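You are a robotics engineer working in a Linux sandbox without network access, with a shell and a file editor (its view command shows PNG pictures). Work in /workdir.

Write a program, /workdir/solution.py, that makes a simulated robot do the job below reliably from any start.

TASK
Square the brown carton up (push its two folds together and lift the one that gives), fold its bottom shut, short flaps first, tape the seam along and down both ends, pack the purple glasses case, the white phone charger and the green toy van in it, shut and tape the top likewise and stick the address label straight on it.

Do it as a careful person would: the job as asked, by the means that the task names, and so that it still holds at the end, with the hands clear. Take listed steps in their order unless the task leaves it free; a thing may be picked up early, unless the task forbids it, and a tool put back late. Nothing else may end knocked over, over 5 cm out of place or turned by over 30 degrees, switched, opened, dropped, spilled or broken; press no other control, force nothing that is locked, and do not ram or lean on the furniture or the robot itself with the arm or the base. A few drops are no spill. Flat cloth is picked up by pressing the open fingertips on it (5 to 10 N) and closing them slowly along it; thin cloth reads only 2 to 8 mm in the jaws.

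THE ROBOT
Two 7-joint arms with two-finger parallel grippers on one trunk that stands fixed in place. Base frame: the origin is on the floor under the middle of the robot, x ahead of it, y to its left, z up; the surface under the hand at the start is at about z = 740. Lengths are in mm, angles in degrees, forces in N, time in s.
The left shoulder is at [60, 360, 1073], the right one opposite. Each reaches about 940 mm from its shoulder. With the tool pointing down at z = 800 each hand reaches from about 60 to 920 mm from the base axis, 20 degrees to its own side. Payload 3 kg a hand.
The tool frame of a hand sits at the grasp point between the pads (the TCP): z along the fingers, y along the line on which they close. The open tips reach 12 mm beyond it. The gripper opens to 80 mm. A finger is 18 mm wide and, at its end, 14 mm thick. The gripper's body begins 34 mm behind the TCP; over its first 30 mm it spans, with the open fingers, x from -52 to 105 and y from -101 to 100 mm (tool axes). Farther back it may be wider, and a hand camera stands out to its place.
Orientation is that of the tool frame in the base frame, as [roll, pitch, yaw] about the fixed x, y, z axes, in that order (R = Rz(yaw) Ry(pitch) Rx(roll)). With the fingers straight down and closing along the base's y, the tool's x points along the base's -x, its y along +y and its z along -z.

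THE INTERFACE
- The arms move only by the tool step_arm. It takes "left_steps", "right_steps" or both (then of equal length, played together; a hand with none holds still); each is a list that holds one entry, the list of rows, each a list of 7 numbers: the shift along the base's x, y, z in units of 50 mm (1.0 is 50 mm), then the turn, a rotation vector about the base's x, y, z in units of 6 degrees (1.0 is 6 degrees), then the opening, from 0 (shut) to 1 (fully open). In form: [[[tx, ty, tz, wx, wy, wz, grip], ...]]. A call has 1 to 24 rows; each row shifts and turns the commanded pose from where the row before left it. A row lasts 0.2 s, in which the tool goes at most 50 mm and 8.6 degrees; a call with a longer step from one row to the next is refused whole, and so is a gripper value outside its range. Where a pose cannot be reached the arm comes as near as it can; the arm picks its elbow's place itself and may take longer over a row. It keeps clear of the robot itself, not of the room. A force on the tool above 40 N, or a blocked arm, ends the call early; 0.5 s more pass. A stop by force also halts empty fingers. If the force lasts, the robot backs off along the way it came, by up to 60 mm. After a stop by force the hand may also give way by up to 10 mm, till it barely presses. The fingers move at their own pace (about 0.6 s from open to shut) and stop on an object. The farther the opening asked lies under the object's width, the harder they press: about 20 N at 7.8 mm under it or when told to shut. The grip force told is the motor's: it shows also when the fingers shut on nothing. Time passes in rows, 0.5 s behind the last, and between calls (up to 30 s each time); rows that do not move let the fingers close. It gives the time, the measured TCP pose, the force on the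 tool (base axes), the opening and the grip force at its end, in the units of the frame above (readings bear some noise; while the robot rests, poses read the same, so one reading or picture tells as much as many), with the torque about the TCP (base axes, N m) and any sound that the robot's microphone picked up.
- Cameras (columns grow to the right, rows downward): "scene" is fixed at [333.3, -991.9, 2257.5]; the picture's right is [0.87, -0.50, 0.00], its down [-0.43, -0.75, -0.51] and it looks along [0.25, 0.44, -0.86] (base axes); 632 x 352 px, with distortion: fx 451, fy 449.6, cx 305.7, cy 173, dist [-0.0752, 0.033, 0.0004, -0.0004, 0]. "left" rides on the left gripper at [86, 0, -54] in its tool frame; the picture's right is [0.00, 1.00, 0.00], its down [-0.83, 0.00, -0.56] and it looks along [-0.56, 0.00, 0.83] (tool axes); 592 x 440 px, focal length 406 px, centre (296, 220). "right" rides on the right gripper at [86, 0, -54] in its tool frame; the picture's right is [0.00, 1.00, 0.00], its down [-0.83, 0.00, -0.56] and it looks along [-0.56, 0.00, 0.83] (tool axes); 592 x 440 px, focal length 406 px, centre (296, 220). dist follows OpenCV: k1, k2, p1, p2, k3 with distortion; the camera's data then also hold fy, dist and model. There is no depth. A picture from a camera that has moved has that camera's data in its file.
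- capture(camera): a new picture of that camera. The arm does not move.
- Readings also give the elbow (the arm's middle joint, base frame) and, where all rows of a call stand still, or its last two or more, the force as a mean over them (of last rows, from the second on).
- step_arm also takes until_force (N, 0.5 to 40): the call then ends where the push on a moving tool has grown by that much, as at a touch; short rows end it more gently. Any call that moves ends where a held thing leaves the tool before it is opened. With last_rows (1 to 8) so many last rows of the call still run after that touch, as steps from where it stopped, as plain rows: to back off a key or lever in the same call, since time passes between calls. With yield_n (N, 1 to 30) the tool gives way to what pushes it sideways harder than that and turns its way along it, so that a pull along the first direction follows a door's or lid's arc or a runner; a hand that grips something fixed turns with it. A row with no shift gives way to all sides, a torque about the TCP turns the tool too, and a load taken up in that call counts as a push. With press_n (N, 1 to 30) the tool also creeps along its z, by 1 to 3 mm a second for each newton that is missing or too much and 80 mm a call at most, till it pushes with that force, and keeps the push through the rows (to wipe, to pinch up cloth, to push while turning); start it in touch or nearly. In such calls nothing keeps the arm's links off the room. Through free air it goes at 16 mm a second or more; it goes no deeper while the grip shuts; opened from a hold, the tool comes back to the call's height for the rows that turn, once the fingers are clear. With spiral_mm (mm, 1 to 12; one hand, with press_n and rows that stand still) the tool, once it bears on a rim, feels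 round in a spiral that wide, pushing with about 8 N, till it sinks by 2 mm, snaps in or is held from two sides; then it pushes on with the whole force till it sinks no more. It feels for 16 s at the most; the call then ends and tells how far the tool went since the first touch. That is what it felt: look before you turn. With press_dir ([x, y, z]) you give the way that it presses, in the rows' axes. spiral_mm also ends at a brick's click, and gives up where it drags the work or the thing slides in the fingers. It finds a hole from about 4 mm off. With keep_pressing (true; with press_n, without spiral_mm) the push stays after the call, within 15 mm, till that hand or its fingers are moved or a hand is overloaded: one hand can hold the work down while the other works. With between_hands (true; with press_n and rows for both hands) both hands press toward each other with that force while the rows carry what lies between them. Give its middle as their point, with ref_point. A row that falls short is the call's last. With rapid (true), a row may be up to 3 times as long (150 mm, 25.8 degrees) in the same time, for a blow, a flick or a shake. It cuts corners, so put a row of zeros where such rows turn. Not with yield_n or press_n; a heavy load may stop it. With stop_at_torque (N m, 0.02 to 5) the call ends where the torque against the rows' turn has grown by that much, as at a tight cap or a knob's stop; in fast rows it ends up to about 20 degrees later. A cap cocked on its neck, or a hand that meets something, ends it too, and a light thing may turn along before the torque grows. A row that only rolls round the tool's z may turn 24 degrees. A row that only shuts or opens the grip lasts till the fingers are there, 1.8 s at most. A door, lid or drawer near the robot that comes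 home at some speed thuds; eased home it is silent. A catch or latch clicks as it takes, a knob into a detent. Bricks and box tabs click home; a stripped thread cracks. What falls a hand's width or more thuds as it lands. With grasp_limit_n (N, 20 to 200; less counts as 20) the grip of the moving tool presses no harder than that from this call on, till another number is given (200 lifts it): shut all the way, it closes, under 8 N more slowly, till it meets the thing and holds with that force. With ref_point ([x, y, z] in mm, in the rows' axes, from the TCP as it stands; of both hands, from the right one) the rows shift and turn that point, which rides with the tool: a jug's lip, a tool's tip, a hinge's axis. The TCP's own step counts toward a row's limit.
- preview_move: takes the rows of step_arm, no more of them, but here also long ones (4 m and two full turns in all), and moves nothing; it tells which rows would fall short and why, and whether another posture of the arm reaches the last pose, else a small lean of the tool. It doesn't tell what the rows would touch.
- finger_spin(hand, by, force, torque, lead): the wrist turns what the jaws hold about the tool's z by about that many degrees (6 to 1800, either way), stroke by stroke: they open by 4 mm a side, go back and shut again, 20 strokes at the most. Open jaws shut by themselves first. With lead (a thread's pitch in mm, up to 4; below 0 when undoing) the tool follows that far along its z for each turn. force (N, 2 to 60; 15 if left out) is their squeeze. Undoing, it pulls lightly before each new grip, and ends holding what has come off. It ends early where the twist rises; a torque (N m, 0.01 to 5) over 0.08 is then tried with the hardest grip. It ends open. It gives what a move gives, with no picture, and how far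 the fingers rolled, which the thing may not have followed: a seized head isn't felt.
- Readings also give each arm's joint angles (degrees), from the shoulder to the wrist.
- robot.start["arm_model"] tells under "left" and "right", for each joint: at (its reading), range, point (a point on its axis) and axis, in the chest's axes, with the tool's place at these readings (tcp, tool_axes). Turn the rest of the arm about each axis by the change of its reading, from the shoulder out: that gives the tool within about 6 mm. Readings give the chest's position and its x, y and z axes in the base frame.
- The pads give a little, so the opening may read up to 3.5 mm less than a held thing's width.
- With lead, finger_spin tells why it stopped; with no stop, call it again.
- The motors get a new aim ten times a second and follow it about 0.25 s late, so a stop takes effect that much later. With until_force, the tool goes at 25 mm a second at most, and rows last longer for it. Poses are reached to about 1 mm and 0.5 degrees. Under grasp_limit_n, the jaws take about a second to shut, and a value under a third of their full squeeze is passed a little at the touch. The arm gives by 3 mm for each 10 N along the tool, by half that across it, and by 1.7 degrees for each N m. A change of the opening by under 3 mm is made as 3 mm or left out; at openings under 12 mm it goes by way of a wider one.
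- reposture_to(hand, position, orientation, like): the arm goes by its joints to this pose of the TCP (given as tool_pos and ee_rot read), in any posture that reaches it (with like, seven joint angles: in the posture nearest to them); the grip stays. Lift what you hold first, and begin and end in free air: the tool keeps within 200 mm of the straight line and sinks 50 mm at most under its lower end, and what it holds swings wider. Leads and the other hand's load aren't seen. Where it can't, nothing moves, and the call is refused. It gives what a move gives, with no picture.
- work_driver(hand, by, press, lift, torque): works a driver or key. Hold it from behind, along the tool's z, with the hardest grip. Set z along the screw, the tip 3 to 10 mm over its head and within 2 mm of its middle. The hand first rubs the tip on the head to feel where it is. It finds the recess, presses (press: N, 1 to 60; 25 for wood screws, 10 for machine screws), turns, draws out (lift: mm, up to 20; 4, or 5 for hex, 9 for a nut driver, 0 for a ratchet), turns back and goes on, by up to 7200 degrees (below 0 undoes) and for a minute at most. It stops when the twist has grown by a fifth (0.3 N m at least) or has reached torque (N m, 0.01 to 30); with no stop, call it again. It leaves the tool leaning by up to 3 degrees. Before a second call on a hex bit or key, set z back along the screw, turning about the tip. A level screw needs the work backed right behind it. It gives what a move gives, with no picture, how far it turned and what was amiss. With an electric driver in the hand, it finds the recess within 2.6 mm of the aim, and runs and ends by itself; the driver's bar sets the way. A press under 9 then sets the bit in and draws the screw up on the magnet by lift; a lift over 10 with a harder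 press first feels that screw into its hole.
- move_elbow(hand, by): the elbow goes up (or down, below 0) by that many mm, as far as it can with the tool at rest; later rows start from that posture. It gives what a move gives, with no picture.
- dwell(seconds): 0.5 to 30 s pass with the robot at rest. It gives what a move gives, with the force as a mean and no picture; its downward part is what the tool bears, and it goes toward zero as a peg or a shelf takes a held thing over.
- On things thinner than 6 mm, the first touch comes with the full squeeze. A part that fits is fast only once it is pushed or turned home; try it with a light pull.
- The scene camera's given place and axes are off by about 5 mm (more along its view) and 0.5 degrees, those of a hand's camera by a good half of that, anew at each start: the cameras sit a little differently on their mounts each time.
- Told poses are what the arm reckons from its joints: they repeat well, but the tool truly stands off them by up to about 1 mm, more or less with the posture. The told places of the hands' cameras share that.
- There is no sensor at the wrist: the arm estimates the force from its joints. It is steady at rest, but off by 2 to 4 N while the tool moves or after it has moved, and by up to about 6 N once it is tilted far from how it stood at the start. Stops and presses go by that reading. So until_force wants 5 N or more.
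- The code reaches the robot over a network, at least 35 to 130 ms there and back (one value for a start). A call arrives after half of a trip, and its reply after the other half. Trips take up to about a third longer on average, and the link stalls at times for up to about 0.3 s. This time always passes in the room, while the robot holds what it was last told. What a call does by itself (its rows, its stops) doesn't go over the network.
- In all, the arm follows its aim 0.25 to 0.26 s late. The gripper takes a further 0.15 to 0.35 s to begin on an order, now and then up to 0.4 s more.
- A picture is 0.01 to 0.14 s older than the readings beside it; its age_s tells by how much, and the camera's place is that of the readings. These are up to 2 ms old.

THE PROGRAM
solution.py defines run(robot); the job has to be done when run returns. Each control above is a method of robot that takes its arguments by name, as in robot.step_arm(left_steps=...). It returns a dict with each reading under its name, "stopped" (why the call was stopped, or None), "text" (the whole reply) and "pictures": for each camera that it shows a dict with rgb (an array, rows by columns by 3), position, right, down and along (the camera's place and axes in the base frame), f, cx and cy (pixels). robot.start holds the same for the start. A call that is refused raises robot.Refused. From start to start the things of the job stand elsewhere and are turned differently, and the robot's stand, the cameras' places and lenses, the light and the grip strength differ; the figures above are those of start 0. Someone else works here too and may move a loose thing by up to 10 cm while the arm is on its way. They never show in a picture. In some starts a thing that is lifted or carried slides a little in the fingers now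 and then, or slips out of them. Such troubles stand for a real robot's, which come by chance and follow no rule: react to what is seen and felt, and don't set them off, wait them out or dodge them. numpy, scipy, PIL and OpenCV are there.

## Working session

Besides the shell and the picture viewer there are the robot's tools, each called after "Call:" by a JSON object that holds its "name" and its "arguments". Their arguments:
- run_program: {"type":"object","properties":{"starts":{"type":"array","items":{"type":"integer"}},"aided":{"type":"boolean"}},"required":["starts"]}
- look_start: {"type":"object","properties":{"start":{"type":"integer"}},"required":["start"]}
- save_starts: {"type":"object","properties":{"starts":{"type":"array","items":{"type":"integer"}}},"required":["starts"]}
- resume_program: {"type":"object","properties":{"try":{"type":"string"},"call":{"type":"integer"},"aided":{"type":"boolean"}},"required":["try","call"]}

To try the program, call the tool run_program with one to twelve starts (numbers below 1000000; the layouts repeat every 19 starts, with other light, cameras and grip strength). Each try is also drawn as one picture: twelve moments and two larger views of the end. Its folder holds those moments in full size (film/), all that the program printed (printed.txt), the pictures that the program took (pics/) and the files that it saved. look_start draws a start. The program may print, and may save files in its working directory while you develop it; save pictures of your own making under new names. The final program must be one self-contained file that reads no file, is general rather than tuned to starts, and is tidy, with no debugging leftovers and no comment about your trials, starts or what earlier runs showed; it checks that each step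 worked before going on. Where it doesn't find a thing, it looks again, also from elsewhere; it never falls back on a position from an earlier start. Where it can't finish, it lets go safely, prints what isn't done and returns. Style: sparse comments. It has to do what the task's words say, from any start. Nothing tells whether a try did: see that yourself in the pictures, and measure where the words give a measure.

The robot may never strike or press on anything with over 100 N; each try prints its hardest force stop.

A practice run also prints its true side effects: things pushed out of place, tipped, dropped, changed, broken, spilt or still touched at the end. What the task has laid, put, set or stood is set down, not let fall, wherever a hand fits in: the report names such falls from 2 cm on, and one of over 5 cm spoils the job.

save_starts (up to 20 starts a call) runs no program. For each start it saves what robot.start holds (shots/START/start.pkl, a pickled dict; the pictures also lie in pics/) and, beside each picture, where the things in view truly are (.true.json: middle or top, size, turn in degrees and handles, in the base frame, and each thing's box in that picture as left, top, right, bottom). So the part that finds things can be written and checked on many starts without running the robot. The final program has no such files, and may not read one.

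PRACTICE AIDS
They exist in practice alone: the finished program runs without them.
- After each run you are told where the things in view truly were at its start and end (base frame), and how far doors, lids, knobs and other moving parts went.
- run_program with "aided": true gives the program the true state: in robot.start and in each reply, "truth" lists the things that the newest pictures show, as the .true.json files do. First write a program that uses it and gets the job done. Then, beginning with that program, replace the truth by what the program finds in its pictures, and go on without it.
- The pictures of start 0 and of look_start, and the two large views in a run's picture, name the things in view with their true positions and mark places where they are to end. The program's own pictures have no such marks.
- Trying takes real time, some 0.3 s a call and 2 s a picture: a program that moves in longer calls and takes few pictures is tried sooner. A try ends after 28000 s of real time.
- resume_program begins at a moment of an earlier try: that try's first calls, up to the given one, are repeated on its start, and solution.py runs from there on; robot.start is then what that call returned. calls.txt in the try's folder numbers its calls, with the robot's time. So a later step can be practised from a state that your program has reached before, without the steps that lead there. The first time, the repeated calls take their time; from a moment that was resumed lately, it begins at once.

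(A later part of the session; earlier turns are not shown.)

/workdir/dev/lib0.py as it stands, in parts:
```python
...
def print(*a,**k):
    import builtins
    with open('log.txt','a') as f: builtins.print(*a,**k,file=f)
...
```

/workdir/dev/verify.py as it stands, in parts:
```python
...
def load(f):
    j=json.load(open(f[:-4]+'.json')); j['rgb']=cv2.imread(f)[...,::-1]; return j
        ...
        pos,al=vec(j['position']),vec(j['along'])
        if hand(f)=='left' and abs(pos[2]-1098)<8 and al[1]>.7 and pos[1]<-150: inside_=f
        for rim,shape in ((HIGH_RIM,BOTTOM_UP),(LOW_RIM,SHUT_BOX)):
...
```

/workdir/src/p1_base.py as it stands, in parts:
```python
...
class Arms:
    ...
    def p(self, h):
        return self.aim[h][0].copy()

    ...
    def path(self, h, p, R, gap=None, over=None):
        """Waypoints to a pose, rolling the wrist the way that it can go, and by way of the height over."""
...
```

```bash
cd /workdir && python3 - <<'E'
import glob,json,os,numpy as np
d='runs/057_start1000'
for f in sorted(glob.glob(d+'/pics/*.png')):
    j=json.load(open(f[:-4]+'.json'))
    print(os.path.basename(f),np.round(j['position']),np.round(j['along'],2))
E
head -5 runs/057_start1000/calls.txt; wc -l runs/057_*/calls.txt
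```

```text
000_left.png [ 522.  153. 1077.] [ 0.56 -0.   -0.83]
000_right.png [ 539. -312. 1138.] [ 0.56  0.   -0.83]
000_scene.png [ 266. -692. 1600.] [ 0.46  0.4  -0.79]
002_left.png [ 450.  110. 1229.] [ 0.56  0.   -0.83]
003_right.png [ 450. -430. 1229.] [ 0.56  0.   -0.83]
006_left.png [670.  65. 979.] [ 0.07  0.18 -0.98]
019_left.png [624. -22. 983.] [ 0.19  0.04 -0.98]
034_right.png [ 472. -304. 1123.] [ 0.56  0.   -0.83]
042_left.png [670.  33. 971.] [-0.03 -0.67 -0.74]
043_right.png [ 646. -603.  971.] [ 0.03  0.67 -0.74]
054_left.png [671.  30. 972.] [-0.02 -0.67 -0.74]
055_right.png [ 646. -598.  970.] [ 0.03  0.67 -0.74]
069_left.png [ 614.  113. 1309.] [-0.   -0.49 -0.87]
070_right.png [ 615. -470. 1309.] [-0.    0.49 -0.87]
098_left.png [ 617.   53. 1252.] [-0.   -0.49 -0.87]
118_left.png [ 617.   54. 1226.] [ 0.   -0.49 -0.87]
119_right.png [ 619. -410. 1226.] [ 0.    0.49 -0.87]
121_left.png [ 619.   50. 1227.] [ 0.   -0.49 -0.87]
122_right.png [ 621. -413. 1228.] [ 0.    0.49 -0.87]
128_right.png [ 710. -650. 1000.] [ 0.44  0.22 -0.87]
134_right.png [ 718. -648.  828.] [ 0.44  0.22 -0.87]
139_right.png [ 808. -244. 1142.] [ 0.05  0.87 -0.49]
171_right.png [ 708. -652. 1001.] [ 0.44  0.22 -0.87]
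174_left.png [ 414. -123. 1070.] [ 0.56  0.01 -0.83]
175_right.png [ 887. -242. 1071.] [-0.56  0.01 -0.83]
177_left.png [ 620.   49. 1228.] [-0.   -0.49 -0.87]
178_right.png [ 620. -412. 1228.] [ 0.    0.48 -0.87]
180_left.png [ 621.   47. 1226.] [-0.   -0.49 -0.87]
181_right.png [ 621. -414. 1227.] [ 0.    0.48 -0.87]
195_left.png [ 617.   51. 1227.] [ 0.   -0.49 -0.87]
196_right.png [ 618. -409. 1227.] [ 0.    0.49 -0.87]
202_left.png [ 619.   50. 1227.] [ 0.   -0.48 -0.88]
203_right.png [ 620. -410. 1227.] [ 0.    0.48 -0.88]
205_left.png [838. 229. 985.] [-0.13  0.13 -0.98]
212_right.png [ 618. -542. 1228.] [ 0.    0.48 -0.88]
227_right.png [ 619. -541. 1225.] [-0.    0.49 -0.87]
229_left.png [ 646. -245. 1097.] [-0.    0.19 -0.98]
231_left.png [660. 105. 979.] [ 0.19 -0.   -0.98]
239_right.png [ 619. -540. 1225.] [-0.    0.49 -0.87]
252_right.png [ 619. -542. 1225.] [-0.    0.49 -0.87]
254_left.png [ 646. -245. 1097.] [-0.    0.2  -0.98]
256_left.png [623. 199. 988.] [ 0.16  0.1  -0.98]
264_right.png [ 618. -540. 1225.] [-0.    0.49 -0.87]
274_right.png [ 618. -541. 1225.] [-0.    0.49 -0.87]
276_left.png [ 646. -245. 1097.] [-0.01  0.19 -0.98]
279_left.png [ 617.   51. 1224.] [-0.   -0.48 -0.87]
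280_right.png [ 618. -410. 1225.] [-0.    0.49 -0.87]
300_left.png [ 618.   52. 1169.] [-0.   -0.49 -0.87]
315_left.png [ 618.   53. 1143.] [-0.   -0.49 -0.87]
316_right.png [ 618. -410. 1142.] [ 0.01  0.49 -0.87]
319_left.png [ 622.   55. 1144.] [-0.   -0.49 -0.87]
320_right.png [ 621. -407. 1143.] [ 0.    0.49 -0.87]
326_right.png [ 712. -649. 1001.] [ 0.43  0.22 -0.87]
331_right.png [ 721. -645.  830.] [ 0.43  0.22 -0.87]
336_right.png [ 809. -236. 1057.] [ 0.03  0.88 -0.48]
365_right.png [ 709. -650. 1001.] [ 0.44  0.22 -0.87]
369_left.png [ 415. -119.  987.] [ 0.57  0.01 -0.82]
370_right.png [ 887. -234.  986.] [-0.56 -0.01 -0.83]
372_left.png [ 621.   54. 1144.] [-0.   -0.49 -0.87]
373_right.png [ 620. -408. 1144.] [ 0.01  0.49 -0.87]
375_left.png [ 674.  -18. 1009.] [ 0.54  0.17 -0.83]
381_left.png [ 717.   86. 1033.] [ 0.67 -0.38 -0.63]
383_right.png [ 620. -457. 1144.] [ 0.    0.49 -0.87]
402_left.png [ 608.   11. 1144.] [ 0.   -0.49 -0.87]
403_right.png [ 608. -451. 1144.] [ 0.    0.49 -0.87]
1 2.2 s step_arm
2 2.3 s capture
3 2.4 s capture
4 7.1 s step_arm
5 7.2 s capture
  354 runs/057_start1000/calls.txt
  367 runs/057_start1001/calls.txt
  379 runs/057_start1002/calls.txt
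  356 runs/057_start1003/calls.txt
  434 runs/057_start1004/calls.txt
  387 runs/057_start1005/calls.txt
  405 runs/057_start1006/calls.txt
  360 runs/057_start1007/calls.txt
  414 runs/057_start1008/calls.txt
  351 runs/057_start1009/calls.txt
  374 runs/057_start1010/calls.txt
  396 runs/057_start1011/calls.txt
 4577 total
```

```bash
cd /workdir && sed -i 's/abs(pos\[2\]-1098)<8 and al\[1\]>.7 and pos\[1\]<-150/abs(pos[2]-1098)<8 and al[2]<-.96 and pos[1]<-150/' dev/verify.py && cat > dev/contents.py <<'E'
import sys,glob,json,os,cv2,numpy as np
tiles=[]
for d in sorted(glob.glob(f'/workdir/runs/{sys.argv[1]}*')):
    last=None
    for f in sorted(glob.glob(d+'/pics/*left.png')):
        j=json.load(open(f[:-4]+'.json')); p,a=j['position'],j['along']
        if abs(p[2]-1098)<8 and a[2]<-.96 and p[1]<-150: last=f
    im=cv2.resize(cv2.imread(last),(400,297),interpolation=cv2.INTER_AREA)
    im=np.uint8(np.clip(im/im.mean()*115,0,255))
    cv2.putText(im,d[-4:],(4,16),0,.6,(0,255,255),2); tiles.append(im)
while len(tiles)%4: tiles.append(tiles[0]*0)
cv2.imwrite('/workdir/pics/m.png',np.vstack([np.hstack(tiles[i:i+4]) for i in range(0,len(tiles),4)]))
E
python3 dev/contents.py '057_*'
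```

```text
(no output)
```

View /workdir/pics/m.png

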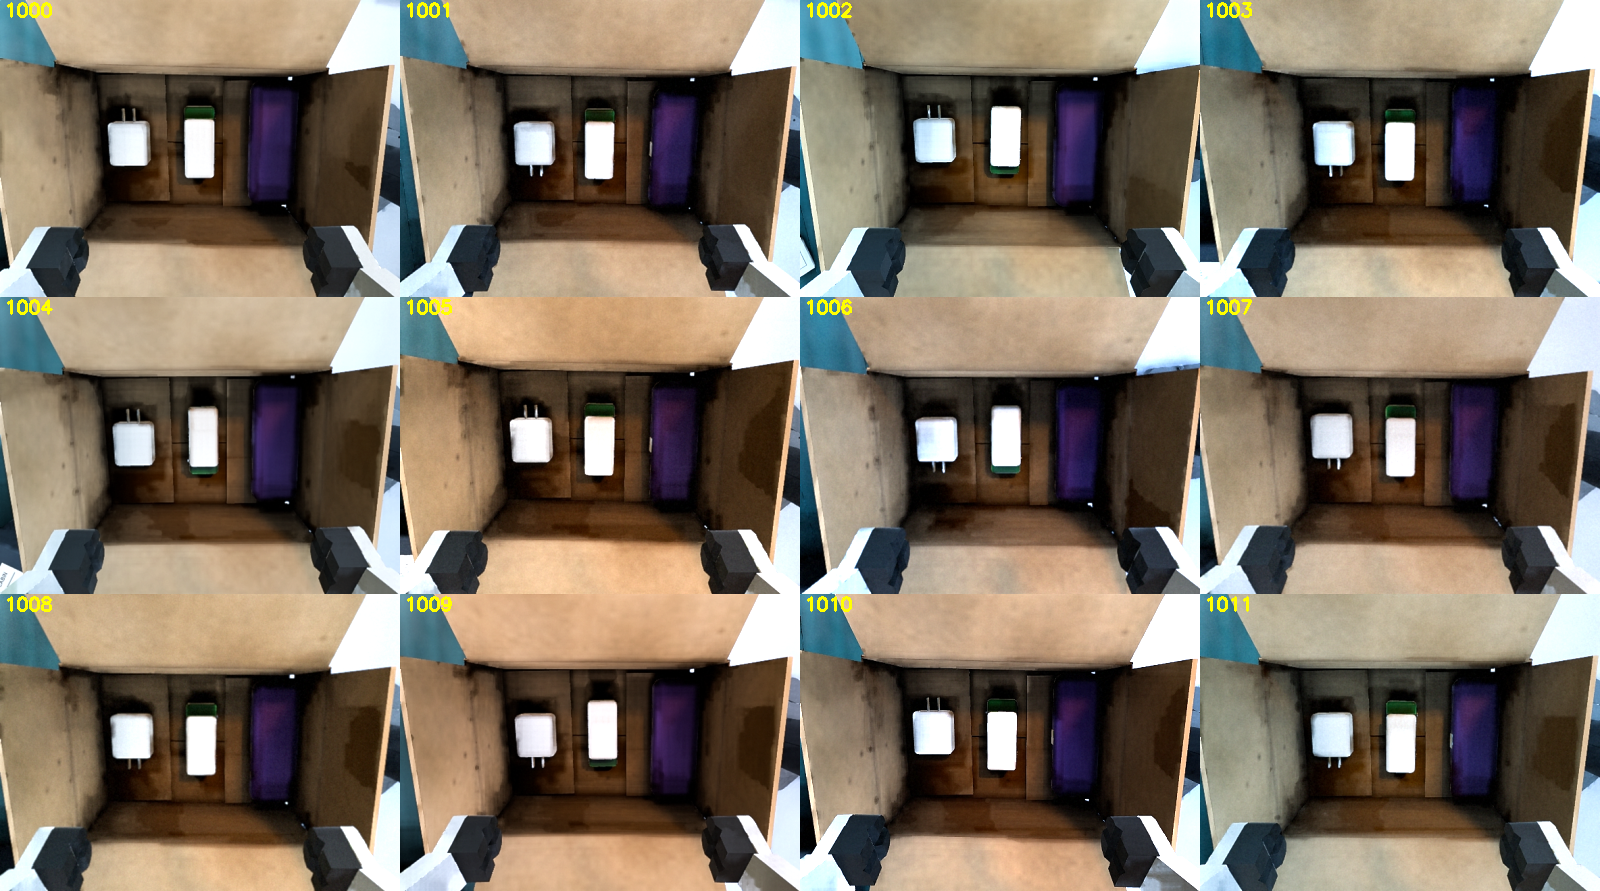

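```bash
cd /workdir && python3 - <<'E'
import glob,json,os,numpy as np
for s in (1004,1008):
    d=f'runs/057_start{s}'
    print(s, os.listdir(d))
    T={int(l.split()[0]):l.split()[1] for l in open(d+'/calls.txt') if l.split() and l.split()[0].isdigit()}
    for f in sorted(glob.glob(d+'/pics/*.png')):
        j=json.load(open(f[:-4]+'.json'))
        n=int(os.path.basename(f)[:3])
        if s==1008 or n>300: print(os.path.basename(f),np.round(j['position']),np.round(j['along'],2))
E
sed -n 300,434p runs/057_start1004/calls.txt | awk '{printf "%s:%s:%s  ", $1,$2,substr($4,1,4)} END{print ""}'; cat src/dbg.py; cat src/mk.py
```

```text
1004 ['film', 'calls.txt', 'solution.py', 'printed.txt', 'pics', 'film.png']
318_left.png [ 618.  100. 1168.] [ 0.   -0.49 -0.87]
333_left.png [ 617.  101. 1143.] [ 0.   -0.49 -0.87]
334_right.png [ 618. -361. 1143.] [ 0.    0.49 -0.87]
336_left.png [ 620.  101. 1144.] [ 0.   -0.49 -0.87]
337_right.png [ 620. -359. 1144.] [ 0.    0.49 -0.87]
344_right.png [ 632. -659. 1000.] [ 0.49 -0.02 -0.87]
349_right.png [ 642. -659.  829.] [ 0.49 -0.01 -0.87]
353_right.png [ 809. -190. 1057.] [ 0.04  0.87 -0.48]
397_right.png [ 453. -431. 1224.] [ 0.56 -0.   -0.83]
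399_right.png [ 395. -664. 1172.] [ 0.56  0.   -0.83]
401_right.png [ 646. -921. 1173.] [-0.    0.56 -0.83]
403_left.png [ 620.  102. 1144.] [-0.   -0.49 -0.87]
404_right.png [ 620. -361. 1144.] [-0.    0.49 -0.87]
411_right.png [ 629. -661. 1001.] [ 0.49 -0.02 -0.87]
416_right.png [ 645. -660.  829.] [ 0.49 -0.02 -0.87]
421_right.png [ 802. -190. 1057.] [ 0.04  0.87 -0.48]
449_right.png [ 635. -659. 1001.] [ 0.48 -0.02 -0.87]
452_left.png [409. -71. 988.] [ 0.56  0.01 -0.83]
453_right.png [ 881. -188.  986.] [-0.56 -0.   -0.83]
455_left.png [ 615.  102. 1144.] [-0.   -0.49 -0.87]
456_right.png [ 614. -360. 1143.] [ 0.    0.48 -0.88]
459_left.png [ 672.  154. 1008.] [ 0.49 -0.28 -0.83]
465_left.png [ 775.  194. 1033.] [ 0.18 -0.75 -0.63]
467_right.png [ 615. -410. 1144.] [ 0.    0.48 -0.88]
486_left.png [ 602.   57. 1145.] [-0.   -0.48 -0.87]
487_right.png [ 602. -405. 1144.] [ 0.    0.48 -0.88]
1008 ['film', 'calls.txt', 'solution.py', 'printed.txt', 'pics', 'film.png']
000_left.png [ 476.  218. 1033.] [ 0.56  0.   -0.83]
000_right.png [ 393. -226. 1102.] [ 0.56  0.   -0.83]
000_scene.png [ 476. -609. 1626.] [ 0.33  0.35 -0.88]
002_left.png [ 450.  110. 1230.] [ 0.56  0.   -0.83]
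003_right.png [ 451. -430. 1230.] [ 0.56  0.   -0.83]
006_left.png [753. 104. 989.] [-0.13 -0.14 -0.98]
019_left.png [616.  28. 984.] [-0.07 -0.17 -0.98]
033_right.png [ 571. -314. 1123.] [ 0.56  0.   -0.83]
041_left.png [661.  38. 970.] [ 0.12 -0.66 -0.74]
042_right.png [ 768. -589.  971.] [-0.11  0.66 -0.74]
049_left.png [722.  37. 971.] [ 0.01 -0.67 -0.74]
050_right.png [ 723. -598.  971.] [ 0.    0.67 -0.74]
062_left.png [715.  35. 971.] [ 0.   -0.67 -0.74]
063_right.png [ 718. -592.  971.] [-0.    0.67 -0.74]
077_left.png [ 612.  161. 1309.] [ 0.   -0.49 -0.87]
078_right.png [ 612. -421. 1309.] [ 0.    0.49 -0.87]
106_left.png [ 617.  101. 1252.] [ 0.   -0.49 -0.87]
122_left.png [ 618.  101. 1226.] [ 0.   -0.49 -0.87]
123_right.png [ 619. -362. 1226.] [-0.    0.49 -0.87]
125_left.png [ 620.   98. 1228.] [ 0.   -0.49 -0.87]
126_right.png [ 621. -366. 1227.] [-0.    0.49 -0.87]
132_right.png [ 722. -696. 1000.] [ 0.41  0.27 -0.87]
141_right.png [ 701. -692. 1000.] [ 0.41  0.27 -0.87]
147_right.png [ 709. -687.  829.] [ 0.41  0.27 -0.87]
151_right.png [ 807. -196. 1140.] [ 0.05  0.87 -0.49]
184_right.png [ 701. -694. 1002.] [ 0.41  0.26 -0.87]
193_right.png [ 722. -700. 1001.] [ 0.41  0.26 -0.87]
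196_left.png [ 415.  -73. 1070.] [ 0.56  0.   -0.83]
197_right.png [ 888. -196. 1072.] [-0.56  0.01 -0.83]
200_left.png [ 621.   97. 1228.] [-0.   -0.49 -0.87]
201_right.png [ 621. -365. 1229.] [ 0.    0.49 -0.87]
203_left.png [ 624.   96. 1227.] [-0.   -0.49 -0.87]
204_right.png [ 624. -367. 1227.] [ 0.    0.49 -0.87]
217_left.png [ 618.  100. 1228.] [-0.   -0.48 -0.88]
218_right.png [ 619. -362. 1227.] [ 0.    0.48 -0.87]
224_left.png [ 621.  100. 1227.] [ 0.   -0.49 -0.87]
225_right.png [ 622. -364. 1228.] [-0.    0.49 -0.87]
227_left.png [630. 305. 985.] [ 0.19  0.01 -0.98]
232_left.png [630. 304. 983.] [ 0.19  0.01 -0.98]
236_left.png [772. 284. 983.] [-0.19  0.   -0.98]
238_left.png [767. 284. 983.] [-0.19  0.   -0.98]
250_left.png [690. 304. 984.] [ 0.19  0.01 -0.98]
257_right.png [ 620. -494. 1226.] [ 0.    0.49 -0.87]
270_right.png [ 621. -495. 1226.] [ 0.    0.49 -0.87]
272_left.png [ 648. -200. 1098.] [-0.    0.19 -0.98]
276_left.png [767. 212. 980.] [-0.19  0.03 -0.98]
283_right.png [ 621. -496. 1226.] [ 0.    0.49 -0.87]
297_right.png [ 620. -495. 1226.] [ 0.    0.49 -0.87]
299_left.png [ 647. -199. 1097.] [-0.    0.2  -0.98]
301_left.png [604. 149. 987.] [ 0.    0.2  -0.98]
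309_right.png [ 620. -495. 1225.] [ 0.    0.49 -0.87]
318_right.png [ 619. -494. 1226.] [ 0.    0.49 -0.87]
320_left.png [ 647. -200. 1096.] [-0.    0.2  -0.98]
324_left.png [ 619.   97. 1224.] [ 0.   -0.49 -0.87]
325_right.png [ 619. -365. 1225.] [ 0.    0.49 -0.87]
344_left.png [ 617.  100. 1169.] [ 0.   -0.49 -0.87]
360_left.png [ 617.  100. 1142.] [ 0.   -0.49 -0.87]
361_right.png [ 618. -362. 1142.] [ 0.    0.49 -0.87]
363_left.png [ 621.  101. 1144.] [ 0.   -0.49 -0.87]
364_right.png [ 623. -360. 1143.] [ 0.    0.49 -0.87]
371_right.png [ 721. -699. 1000.] [ 0.41  0.27 -0.87]
379_right.png [ 702. -690. 1000.] [ 0.41  0.26 -0.87]
385_right.png [ 710. -685.  829.] [ 0.41  0.27 -0.87]
389_right.png [ 811. -185. 1055.] [ 0.02  0.87 -0.48]
419_right.png [ 701. -691. 1001.] [ 0.41  0.27 -0.87]
427_right.png [ 720. -699. 1002.] [ 0.41  0.26 -0.87]
430_left.png [415. -76. 987.] [ 0.57  0.02 -0.82]
431_right.png [ 888. -182.  988.] [-0.56 -0.01 -0.83]
433_left.png [ 622.  102. 1144.] [-0.   -0.49 -0.87]
434_right.png [ 622. -359. 1145.] [-0.    0.49 -0.87]
436_left.png [ 668.  128. 1008.] [ 0.55 -0.11 -0.83]
443_left.png [ 752.  200. 1032.] [ 0.42 -0.65 -0.63]
445_right.png [ 625. -409. 1145.] [-0.    0.49 -0.87]
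464_left.png [ 614.   58. 1144.] [ 0.   -0.49 -0.87]
465_right.png [ 614. -403. 1145.] [-0.01  0.49 -0.87]
300:619.7:step  301:622.0:step  302:622.8:step  303:622.9:capt  304:627.3:step  305:632.9:step  306:635.5:step  307:635.5:capt  308:636.8:step  309:639.5:step  310:643.1:step  311:643.9:step  312:644.6:step  313:645.4:step  314:646.2:step  315:647.0:step  316:647.8:step  317:650.4:step  318:655.7:step  319:656.9:step  320:657.7:step  321:658.5:step  322:663.9:step  323:665.7:step  324:668.7:step  325:673.5:step  326:675.2:step  327:677.8:step  328:679.8:step  329:681.0:step  330:682.1:step  331:683.3:step  332:684.1:step  333:687.6:step  334:690.6:step  335:691.6:step  336:693.6:step  337:698.3:step  338:699.1:step  339:700.4:step  340:703.5:step  341:706.1:step  342:707.7:step  343:710.6:repo  344:712.6:step  345:714.6:step  346:717.6:repo  347:719.0:step  348:719.1:capt  349:721.3:step  350:721.4:capt  351:724.8:step  352:724.9:capt  353:729.4:step  354:729.5:capt  355:729.5:capt  356:732.8:step  357:735.1:step  358:736.4:step  359:737.2:step  360:738.0:step  361:741.7:step  362:741.8:capt  363:743.0:step  364:746.0:step  365:748.2:step  366:749.1:step  367:749.1:capt  368:753.5:step  369:759.0:step  370:761.5:step  371:761.6:capt  372:763.1:step  373:765.8:step  374:769.4:step  375:770.2:step  376:772.7:step  377:778.1:step  378:779.3:step  379:780.1:step  380:785.5:step  381:787.2:step  382:790.2:step  383:795.0:step  384:796.8:step  385:799.4:step  386:801.3:step  387:802.9:step  388:805.4:step  389:808.4:step  390:809.4:step  391:811.5:step  392:815.9:step  393:816.7:step  394:818.0:step  395:821.2:step  396:823.3:step  397:825.5:step  398:825.6:capt  399:831.0:step  400:832.2:step  401:832.2:capt  402:832.3:capt  403:835.7:step  404:835.7:capt  405:835.9:capt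  406:838.5:step  407:838.6:capt  408:842.2:step  409:845.6:step  410:848.4:step  411:850.4:step  412:853.1:step  413:853.1:capt  414:854.5:step  415:854.6:capt  416:857.7:step  417:859.0:step  418:862.4:step  419:864.8:step  420:866.2:step  421:871.1:step  422:873.5:step  423:874.4:step  424:876.2:step  425:879.1:step  426:880.3:step  427:883.3:step  428:884.5:step  429:887.4:step  430:888.7:step  431:891.7:step  432:896.3:step  433:896.3:capt  434:896.4:capt  

# ==== DEV ONLY ====
import pickle, json, sys, base64, traceback, builtins, time
np.set_printoptions(precision=1, suppress=True, linewidth=200)
JOINTS = True
DBG = {'calls': 0, 'truth': {}, 'pics': 0}
def log(*a):
    with open('log.txt', 'a') as f: builtins.print(*a, file=f)
class Spy:
    def __init__(s, r): s._r = r; s.start = r.start; s.Refused = r.Refused; s._t(r.start)
    def _t(s, o):
        t = o.get('truth') or []
        if isinstance(t, dict): t = t['things']
        if t: DBG['truth'] = {x['name']: x for x in t}
        DBG['last'] = o
    def __getattr__(s, n):
        def f(**k):
            DBG['calls'] += 1
            o = getattr(s._r, n)(**k); s._t(o)
            if n == 'capture':
                p = o['pictures'][k['camera']]; name = 'v%03d%s' % (DBG['calls'], k['camera'][0])
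                cv2.imwrite(name + '.png', p['rgb'][..., ::-1])
                json.dump({**{a: np.asarray(v).tolist() for a, v in p.items() if a != 'rgb'}, 'truth': DBG['truth']}, open(name + '.json', 'w'))
            elif n in ('step_arm', 'reposture_to'):
                fr = sys._getframe(1)
                while isinstance(fr.f_locals.get('self'), Arms) or fr.f_code.co_name == 'lead': fr = fr.f_back
                odd = [l for l in o['text'].split('\n') if l and not l.startswith(('left_', 'right_', 'right j', 'left j', 'chest', 'clock', 'stops so far'))]
                hs = ' '.join('%s %s F%s g%.1f/%.0f' % (h[0].upper(), ','.join('%.0f' % x for x in o[h + '_tool_pos']), ','.join('%.0f' % x for x in o[h + '_ft_force']), o[h + '_finger_gap'], o[h + '_grasp_force']) + (' q' + ','.join('%.0f' % x for x in o[h + '_joint angles']) if JOINTS else '') for h in HANDS if h + '_steps' in k or k.get('hand') == h)
                log('%d t%.0f %s:%d' % (DBG['calls'], o['clock'], fr.f_code.co_name, fr.f_lineno - JOBLINE), hs, angles(), ' '.join(odd)[:150])
            return o
        return f
def angles():
    T = DBG['truth']; s = ' '.join(''.join(w[0] for w in n.split()[2:]) + '%.0f' % t['now'] for n, t in sorted(T.items()) if 'now' in t and (abs(t['now']) > 2.5 and ('flap' in n or 'left wall' in n) and not ('bottom' in n and abs(t['now'] - 90) < 2) and not ('wall' in n and abs(t['now'] - 89) < 2)))
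    return '|' + s + ' ' + carton()
def carton():
    T = DBG['truth']
    for e in ('bottom', 'top'):
        for a, b in (('front', 'back'), ('left', 'right')):
            A_, B_ = T.get(f'brown carton {a} {e} flap'), T.get(f'brown carton {b} {e} flap')
            if A_ and B_:
                c = (vec(A_['pivot']) + vec(B_['pivot'])) / 2
                return '@%.0f,%.0f,%.0f %s%.0f' % (*c, e[0] + a[0], wrap(heading(A_['axis']), 180))
    return ''
TRUE = {'glasses case': 'purple glasses case', 'charger': 'white phone charger', 'toy van': 'green toy van', 'label': 'address label', 'tape gun': 'red tape gun'}
_search = Shape.search
def search(self, views, table, near=None):
    t0 = time.process_time(); s, q = _search(self, views, table, near); t = DBG['truth'].get(TRUE.get(self.name))
    log('   see', self.name, '%.2f' % s, q, 'true', (t['centre'], t['yaw'], t.get('tilt')) if t else angles(), '%.1fs' % (time.process_time() - t0))
    return s, q
Shape.search = search
def _logged(cls, name, fmt):
    f = getattr(cls, name)
    def g(s, *a, **k):
        r = f(s, *a, **k); log('   ' + fmt(s, r, *a)); return r
    setattr(cls, name, g)
_logged(View, 'handle_width', lambda s, r: 'gun %.3f' % r)
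_logged(View, 'redness', lambda s, r, p: 'redness %.2f' % r)
_logged(Job, 'look_in', lambda s, r, it: 'look_in %s %s x%.0f true %s' % (r, s.pose[it.name], s.along_carton(it), DBG['truth'].get(TRUE[it.name], {}).get('centre')))
def run(robot):
    robot = Spy(robot); job = Job(robot); steps = job.steps(); first = 0
    if STATES:
        key = min(STATES, key=lambda k: np.abs(vec(k) - np.r_[robot.start['clock'], robot.start['left_tool_pos'], robot.start['right_tool_pos']]).sum())
        st = pickle.loads(base64.b64decode(STATES[key])); first = st.pop('next'); DBG['calls'] = st.pop('calls')
        job.arms.aim, job.arms.grip = st.pop('aim'), st.pop('grip')
        st.pop('holding', None)
        job.__dict__.update(st)
    names = [s.__name__ for _, s in steps]
    if isinstance(first, str): first = names.index(first)
    for i in range(first, len(steps)):
        log('==', names[i])
        def step():
            try: return steps[i][1]()
            except Exception as why:
                log('FAILED', traceback.format_exc()[-700:] if not isinstance(why, Trouble) else why); builtins.print('FAILED', names[i], why)
                for c in ('scene', 'left', 'right'): robot.capture(camera=c)
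                raise
        try:
            if step() if ONCE else job.attempt(step): return
        except Exception: return
        if SHOTS: robot.capture(camera='scene')
        st = {k: v for k, v in job.__dict__.items() if k not in ('robot', 'arms')}
        st.update(aim=job.arms.aim, grip=job.arms.grip, next=names[i + 1] if i + 1 < len(names) else len(names), calls=DBG['calls'])
        o = job.arms.now
        pickle.dump(((o['clock'], *o['left_tool_pos'], *o['right_tool_pos']), st), open(f'st_{names[i]}.pkl', 'wb'))
        log('== done', names[i], 'call', DBG['calls'], 'real', time.strftime('%H:%M:%S'), 'site', job.site, 'edge', job.near_edge)
        if names[i] == STOP: return
    builtins.print('ALL DONE', round(job.arms.now['clock']))
_logged(Job, 'spot_gun', lambda s, r, c: 'spot %d %s centre %s true %s' % (r[0].roll, r[1], placed(r[0].rolled(vec(-34, -9, 29)), r[1]), [DBG['truth'].get('red tape gun', {}).get(k) for k in ('centre', 'yaw', 'tilt')]))
_overlap = View.overlap
def overlap(s, parts, colours, *a, **k):
    r = _overlap(s, parts, colours, *a, **k)
    if sys._getframe(1).f_code.co_name == 'check_short_flaps': log('   shortflap', r[:2], '%.2f' % (r[1] / max(r[0], 1)))
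    return r
View.overlap = overlap
"""mk.py final | mk.py dev [stop=NAME] [from=RUNGLOB:STAGE] [shots] [once]"""
import sys,glob,pickle,base64,py_compile
P=['p1_base','p2_vision','p3_plan','p4_job']
parts=[open(f'/workdir/src/{p}.py').read() for p in P]; s=''.join(parts)
if sys.argv[1]=='dev':
    o=dict((a.split('=')+[1])[:2] for a in sys.argv[2:]); ST={}
    if 'from' in o:
        g,n=o['from'].split(':')
        for f in sorted(glob.glob(f'/workdir/runs/{g}*/st_{n}.pkl')):
            k,st=pickle.load(open(f,'rb')); ST[k]=base64.b64encode(pickle.dumps(st)).decode(); print(f,'call',st['calls'])
        assert ST
    s+=f"\nSTATES={ST!r}\nSTOP={o.get('stop')!r}\nSHOTS={'shots' in o}\nONCE={'once' in o}\nJOBLINE={sum(p.count(chr(10)) for p in parts[:3])}\n"+open('/workdir/src/dbg.py').read()
    if 'extra' in o: s+=open(o['extra']).read()
open('/workdir/solution.py','w').write(s); py_compile.compile('/workdir/solution.py',doraise=True)
```

```bash
cd /workdir && cat src/p1_base.py
```

```text
"""Squares a carton up, shuts and tapes its bottom, packs it, shuts and tapes its top and labels it."""
import copy
import itertools
from contextlib import suppress

import cv2
import numpy as np
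from scipy.optimize import minimize
from scipy.spatial import ConvexHull
from scipy.spatial.transform import Rotation

X, Y, Z = np.eye(3)
HANDS = ('left', 'right')
SIDE = {'left': 1, 'right': -1}
TABLE = 740.0


class Trouble(Exception):
    """A step did not work."""


def vec(*v):
    return np.array(v[0] if len(v) == 1 else v, float)


def unit(v):
    return vec(v) / np.linalg.norm(v)


def sin(a):
    return np.sin(np.radians(a))


def cos(a):
    return np.cos(np.radians(a))


def wrap(a, period=360):
    return (a + period / 2) % period - period / 2


def heading(v):
    return np.degrees(np.arctan2(v[1], v[0]))


def level(a):
    return vec(cos(a), sin(a), 0)


def at(p, z):
    return vec(p[0], p[1], z)


def rot(axis, a):
    return Rotation.from_rotvec(unit(axis) * np.radians(a)).as_matrix()


def angle_between(R, Q):
    return np.degrees(Rotation.from_matrix(R @ Q.T).magnitude())


def frame(z, x):
    z = unit(z)
    x = unit(x - z * (x @ z))
    return np.column_stack([x, np.cross(z, x), z])


def down(camera, lean=0):
    """Fingers down, the camera toward the level direction given; a lean above 0 raises the camera."""
    return frame(camera * sin(lean) - Z * cos(lean), camera * cos(lean) + Z * sin(lean))


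DOWN = down(-X)
SHOULDER = {'left': vec(60, 360, 1073), 'right': vec(60, -360, 1073)}
MID_AZIMUTH = {'left': 115, 'right': 245}


def azimuth(hand, R):
    """The camera's heading, counted within the range that the wrist can roll through."""
    a = heading(np.cross(Z, R[:, 1])) if abs(R[2, 1]) < .5 else heading(R[:, 0])
    return MID_AZIMUTH[hand] + wrap(a - MID_AZIMUTH[hand])


def reach_left(hand, p, R):
    """How many mm the arm could stretch beyond this pose."""
    d = R.T @ (SHOULDER[hand] - p) + 207 * Z
    return 715 - np.hypot(np.hypot(d[0], d[1]) - 88, d[2])


def within_reach(hand, p, R, margin=2):
    for _ in range(3):
        spare = reach_left(hand, p, R)
        p = p + unit(at(SHOULDER[hand] - p, 0)) * (np.clip(spare, margin, 509) - spare)
    return p


class Arms:
    """Moves the hands through waypoints (position, orientation, gap, least rows); None keeps a value."""

    def __init__(self, robot):
        self.robot = robot
        self.now = robot.start
        self.grip = {h: 0 if self.now[h + '_grasp_force'] > 5 else min(1, self.gap(h) / 80) for h in HANDS}
        self.heard = ''
        self.sync()

    def sync(self):
        self.aim = {h: self.pose(h) for h in HANDS}

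    def pose(self, h):
        return vec(self.now[h + '_tool_pos']), Rotation.from_euler('xyz', self.now[h + '_ee_rot'], degrees=True).as_matrix()

    def p(self, h):
        return self.aim[h][0].copy()

    def R(self, h):
        return self.aim[h][1].copy()

    def gap(self, h):
        return self.now[h + '_finger_gap']

    def force(self, h):
        return vec(self.now[h + '_ft_force'])

    def leg(self, h, p, R, n):
        """n rows from the aim to this pose, bent where the arm cannot stretch or fold so far."""
        p0, R0 = self.aim[h]
        spin = Rotation.from_matrix(R @ R0.T).as_rotvec()
        places = [p0] + [within_reach(h, p0 + (p - p0) * k, Rotation.from_rotvec(spin * k).as_matrix() @ R0)
                         for k in np.arange(1, n + 1) / n]
        return np.c_[np.diff(places, axis=0) / 50, np.tile(np.degrees(spin) / 6 / n, (n, 1))]

    def plan(self, ways, step, turn):
        rows = {h: [] for h in ways}
        grip = dict(self.grip)
        for points in itertools.zip_longest(*ways.values()):
            goals, n = {}, 1
            for h, point in zip(ways, points):
                p, R, gap, least = (*(point or ()), None, None, None, None)[:4]
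                p, R = goals[h] = self.p(h) if p is None else vec(p), self.R(h) if R is None else R
                if gap is not None:
                    grip[h] = float(np.clip(gap / 80, 0, 1))
                needed = max(np.linalg.norm(p - self.p(h)) / step, angle_between(R, self.R(h)) / turn)
                n = max(n, least or 1, int(np.ceil(needed)))
            for n in range(n, 3 * n + 1):
                legs = {h: self.leg(h, *goal, n) for h, goal in goals.items()}
                if all(np.linalg.norm(leg[:, :3], axis=1).max() < .98 for leg in legs.values()):
                    break
            for h, leg in legs.items():
                rows[h] += [row + [grip[h]] for row in leg.tolist()]
                self.aim[h] = self.p(h) + 50 * leg[:, :3].sum(0), goals[h][1]
        return rows

    def go(self, left=None, right=None, step=45, turn=8, **options):
        """Returns True where it ended at the touch that until_force asked for."""
        rows = self.plan({h: w for h, w in zip(HANDS, (left, right)) if w}, step, turn)
        for i in range(0, max(map(len, rows.values())), 24):
            part = {h: r[i:i + 24] for h, r in rows.items()}
            try:
                self.now = self.robot.step_arm(**{h + '_steps': [r] for h, r in part.items()}, **options)
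            except self.robot.Refused as why:
                self.sync()
                raise Trouble(f'a move was refused: {why}')
            self.grip.update({h: r[-1][6] for h, r in part.items()})
            lines = self.now['text'].split('\n')
            self.heard += ''.join(' ' + line.strip() for line in lines if line.startswith('heard'))
            why = self.now['stopped'] or next((line for line in lines if 'out of reach' in line), None)
            if why:
                self.sync()
                if 'until_force' in options and 'as was asked' in why:
                    return True
                raise Trouble(why)
        return False

    def move(self, h, *way, **options):
        return self.go(**{h: way}, **options)

    def both(self, pairs, **options):
        return self.go([pair[0] for pair in pairs], [pair[1] for pair in pairs], **options)

    def path(self, h, p, R, gap=None, over=None):
        """Waypoints to a pose, rolling the wrist the way that it can go, and by way of the height over."""
        p0, R0 = self.aim[h]
        a, b = (p0, vec(p)) if over is None else (at(p0, max(p0[2], over)), at(p, max(p[2], over)))
        way = [(a,)] if a[2] > p0[2] + 1 else []
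        roll = azimuth(h, R) - azimuth(h, R0)
        if abs(roll) > 120:
            way.append(((a + b) / 2, rot(Z, roll / 2) @ R0))
        way.append((b, R, gap))
        return way + ([(p,)] if b[2] > p[2] + 1 else [])

    def travel(self, h, p, R, gap=None, over=None):
        self.move(h, *self.path(h, p, R, gap, over))

    def reposture(self, h, p, R):
        """Goes to a pose in free air with the elbow up and the wrist unflipped."""
        like = [0, 15, 0, 100, 0, 75, float(SIDE[h] * (azimuth(h, R) - 180))]
        try:
            self.now = self.robot.reposture_to(hand=h, position=p.tolist(), like=like,
                                               orientation=Rotation.from_matrix(R).as_euler('xyz', degrees=True).tolist())
            self.sync()
        except self.robot.Refused:
            self.travel(h, p, R)

    def shut(self, *hands):
        self.go(**{h: [(None, None, 0, 6)] for h in hands})

    def bear_down(self, h, force=16):
        for _ in range(6):
            excess = self.force(h)[2] - force
            if abs(excess) < 1.5:
                break
            self.move(h, (self.p(h) + np.clip(excess * .45, -4, 3) * Z,))

    def back_off(self, h, by, gap=None):
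        self.move(h, (None, None, gap, 4 if gap else 1), (self.p(h) - by * self.R(h)[:, 2],), step=20)
```

View /workdir/runs/057_start1004/film.png

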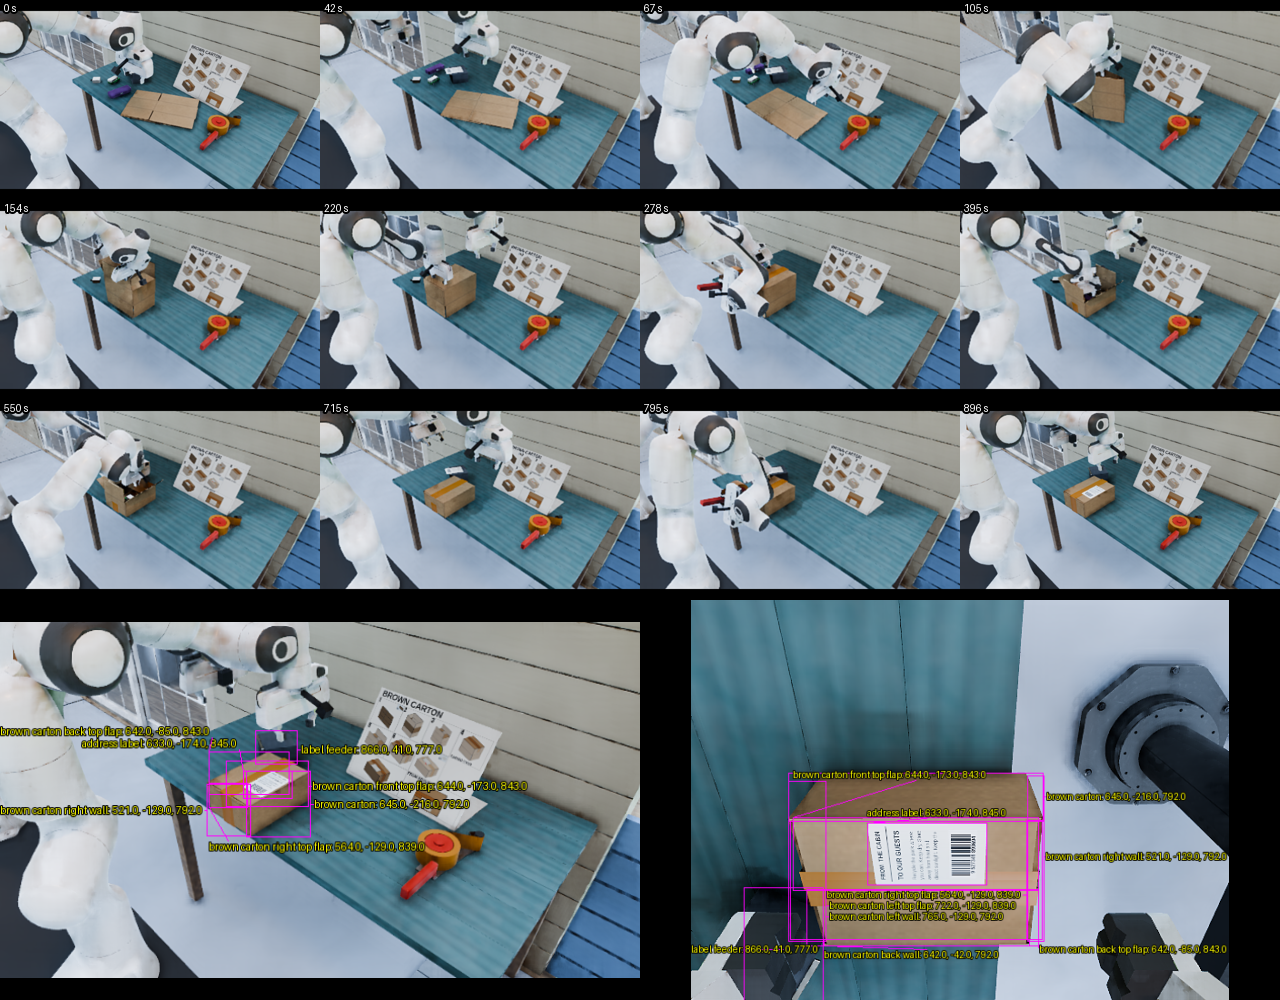

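```bash
cd /workdir && python3 src/mk.py dev && md5sum solution.py && cat dev/lg
```

```text
5f131b21d662f712eb66d37260d3c713  solution.py
#!/usr/bin/env python3
"""lg RUNGLOB [stage[,stage]|-] [q]   ; '-' = summary only"""
import sys,glob,re
for d in sorted(glob.glob(f'/workdir/runs/{sys.argv[1]}*')):
    print('#',d.split('/')[-1]); L=open(d+'/log.txt').read().split('\n'); want=sys.argv[2].split(',') if sys.argv[2:] else None; cur=None; last=''
    if want==['last']: want=[[l.split()[1] for l in L if l.startswith('== ') and 'done' not in l][-1]]
    for i,l in enumerate(L):
        if l.startswith('== ') and not l.startswith('== done'): cur=l.split()[1]
        if 'q' not in sys.argv[3:]: l=re.sub(r' q-?\d+(,-?\d+){6}','',l)
        l=re.sub(r'stopped in row (\d+) \((\w+) hand\): the force on the tool changed.*','TOUCH',l).replace('-0,','0,').replace('-0 ','0 ')
        if want==['-']:
            if l.startswith('FAILED') or 'stopped' in l or 'reach' in l: print(cur,l[:220])
            elif l.startswith('== done'): last+=' %s:%s'%(l.split()[2],l.split()[4])
            elif l.startswith('   see') and float(re.search(r' (-?\d\.\d\d) ',l)[1])<.78: print(cur,l[:150])
        elif want is None or cur in want: print(l[:210])
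    if last: print(last)
```

Call:
{"name": "run_program", "arguments": {"starts": [1004], "aided": true}}

```text
start 1004: the program ran to its end; ended at 793 s after 374 calls; force stops 0; side effects: none; picture: runs/058_start1004/film.png
truly, at the start (base frame, mm): brown carton middle [693.0, -227.0, 742.0], turned -64.0 degrees; purple glasses case middle [657.0, -10.0, 758.0], turned -11.0 degrees; brown carton inside top [653.0, -246.0, 828.0], turned -64.0 degrees; white phone charger middle [638.0, 228.0, 754.0], turned 46.0 degrees; green toy van middle [722.0, 131.0, 759.0], turned 5.0 degrees; address label middle [843.0, 54.0, 815.0], turned -120.0 degrees; brown carton left bottom flap middle [597.0, -235.0, 749.0], turned to 0.0 degrees (shut 90.0, open 0.0); brown carton front bottom flap middle [609.0, -268.0, 742.0], turned to 0.0 degrees (shut 90.0, open 0.0); brown carton back bottom flap middle [684.0, -420.0, 752.0], turned to 0.0 degrees (shut 90.0, open 0.0); brown carton left wall middle [677.0, -195.0, 749.0], turned to 2.0 degrees (shut 90.0, open 0.0); brown carton right bottom flap middle [703.0, -450.0, 745.0], turned to -0.0 degrees (shut 90.0, open 0.0); brown carton back wall middle [768.0, -379.0, 752.0], turned to 178.0 degrees (shut 90.0, open 0.0); label feeder middle [866.0, 41.0, 777.0], turned -120.0 degrees; brown carton left top flap middle [758.0, -155.0, 749.0], turned to 0.0 degrees (shut 90.0, open 0.0); brown carton front top flap middle [777.0, -185.0, 742.0], turned to 0.0 degrees (shut 90.0, open 0.0)
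truly, at the end (base frame, mm): brown carton middle [645.0, -215.0, 792.0], turned -180.0 degrees; address label middle [636.0, -175.0, 845.0], turned -90.0 degrees; brown carton back top flap middle [641.0, -85.0, 843.0], turned to 90.2 degrees (shut 90.0, open 0.0); brown carton right top flap middle [564.0, -128.0, 839.0], turned to 89.9 degrees (shut 90.0, open 0.0); brown carton front top flap middle [645.0, -172.0, 843.0], turned to 90.2 degrees (shut 90.0, open 0.0); brown carton left top flap middle [722.0, -129.0, 839.0], turned to 89.9 degrees (shut 90.0, open 0.0); brown carton back wall middle [641.0, -42.0, 792.0], turned to 91.2 degrees (shut 90.0, open 0.0); brown carton right wall middle [521.0, -128.0, 792.0], turned to 88.8 degrees (shut 90.0, open 0.0); brown carton left wall middle [765.0, -128.0, 792.0], turned to 88.8 degrees (shut 90.0, open 0.0); label feeder middle [866.0, 41.0, 777.0], turned -120.0 degrees
truly, parts that move: brown carton left bottom flap turns from 90 (shut) to 0 (open) degrees: 0 at the start, -57.9 to 161.1 on the way, 89.7 at the end; brown carton front bottom flap turns from 90 (shut) to 0 (open) degrees: 0 at the start, -0.5 to 90.3 on the way, 90 at the end; brown carton back bottom flap turns from 90 (shut) to 0 (open) degrees: 0 at the start, -13.5 to 90.3 on the way, 90 at the end; brown carton left wall turns from 90 (shut) to 0 (open) degrees: 2 at the start, 2 to 134.1 on the way, 88.8 at the end; brown carton right bottom flap turns from 90 (shut) to 0 (open) degrees: -0 at the start, -30.9 to 163.9 on the way, 89.7 at the end; brown carton back wall turns from 90 (shut) to 0 (open) degrees: 178 at the start, 45.9 to 178 on the way, 91.2 at the end; brown carton left top flap turns from 90 (shut) to 0 (open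) degrees: 0 at the start, -1.5 to 124.9 on the way, 89.9 at the end; brown carton front top flap turns from 90 (shut) to 0 (open) degrees: 0 at the start, -44.2 to 90.3 on the way, 90.2 at the end
ALL DONE 793
```

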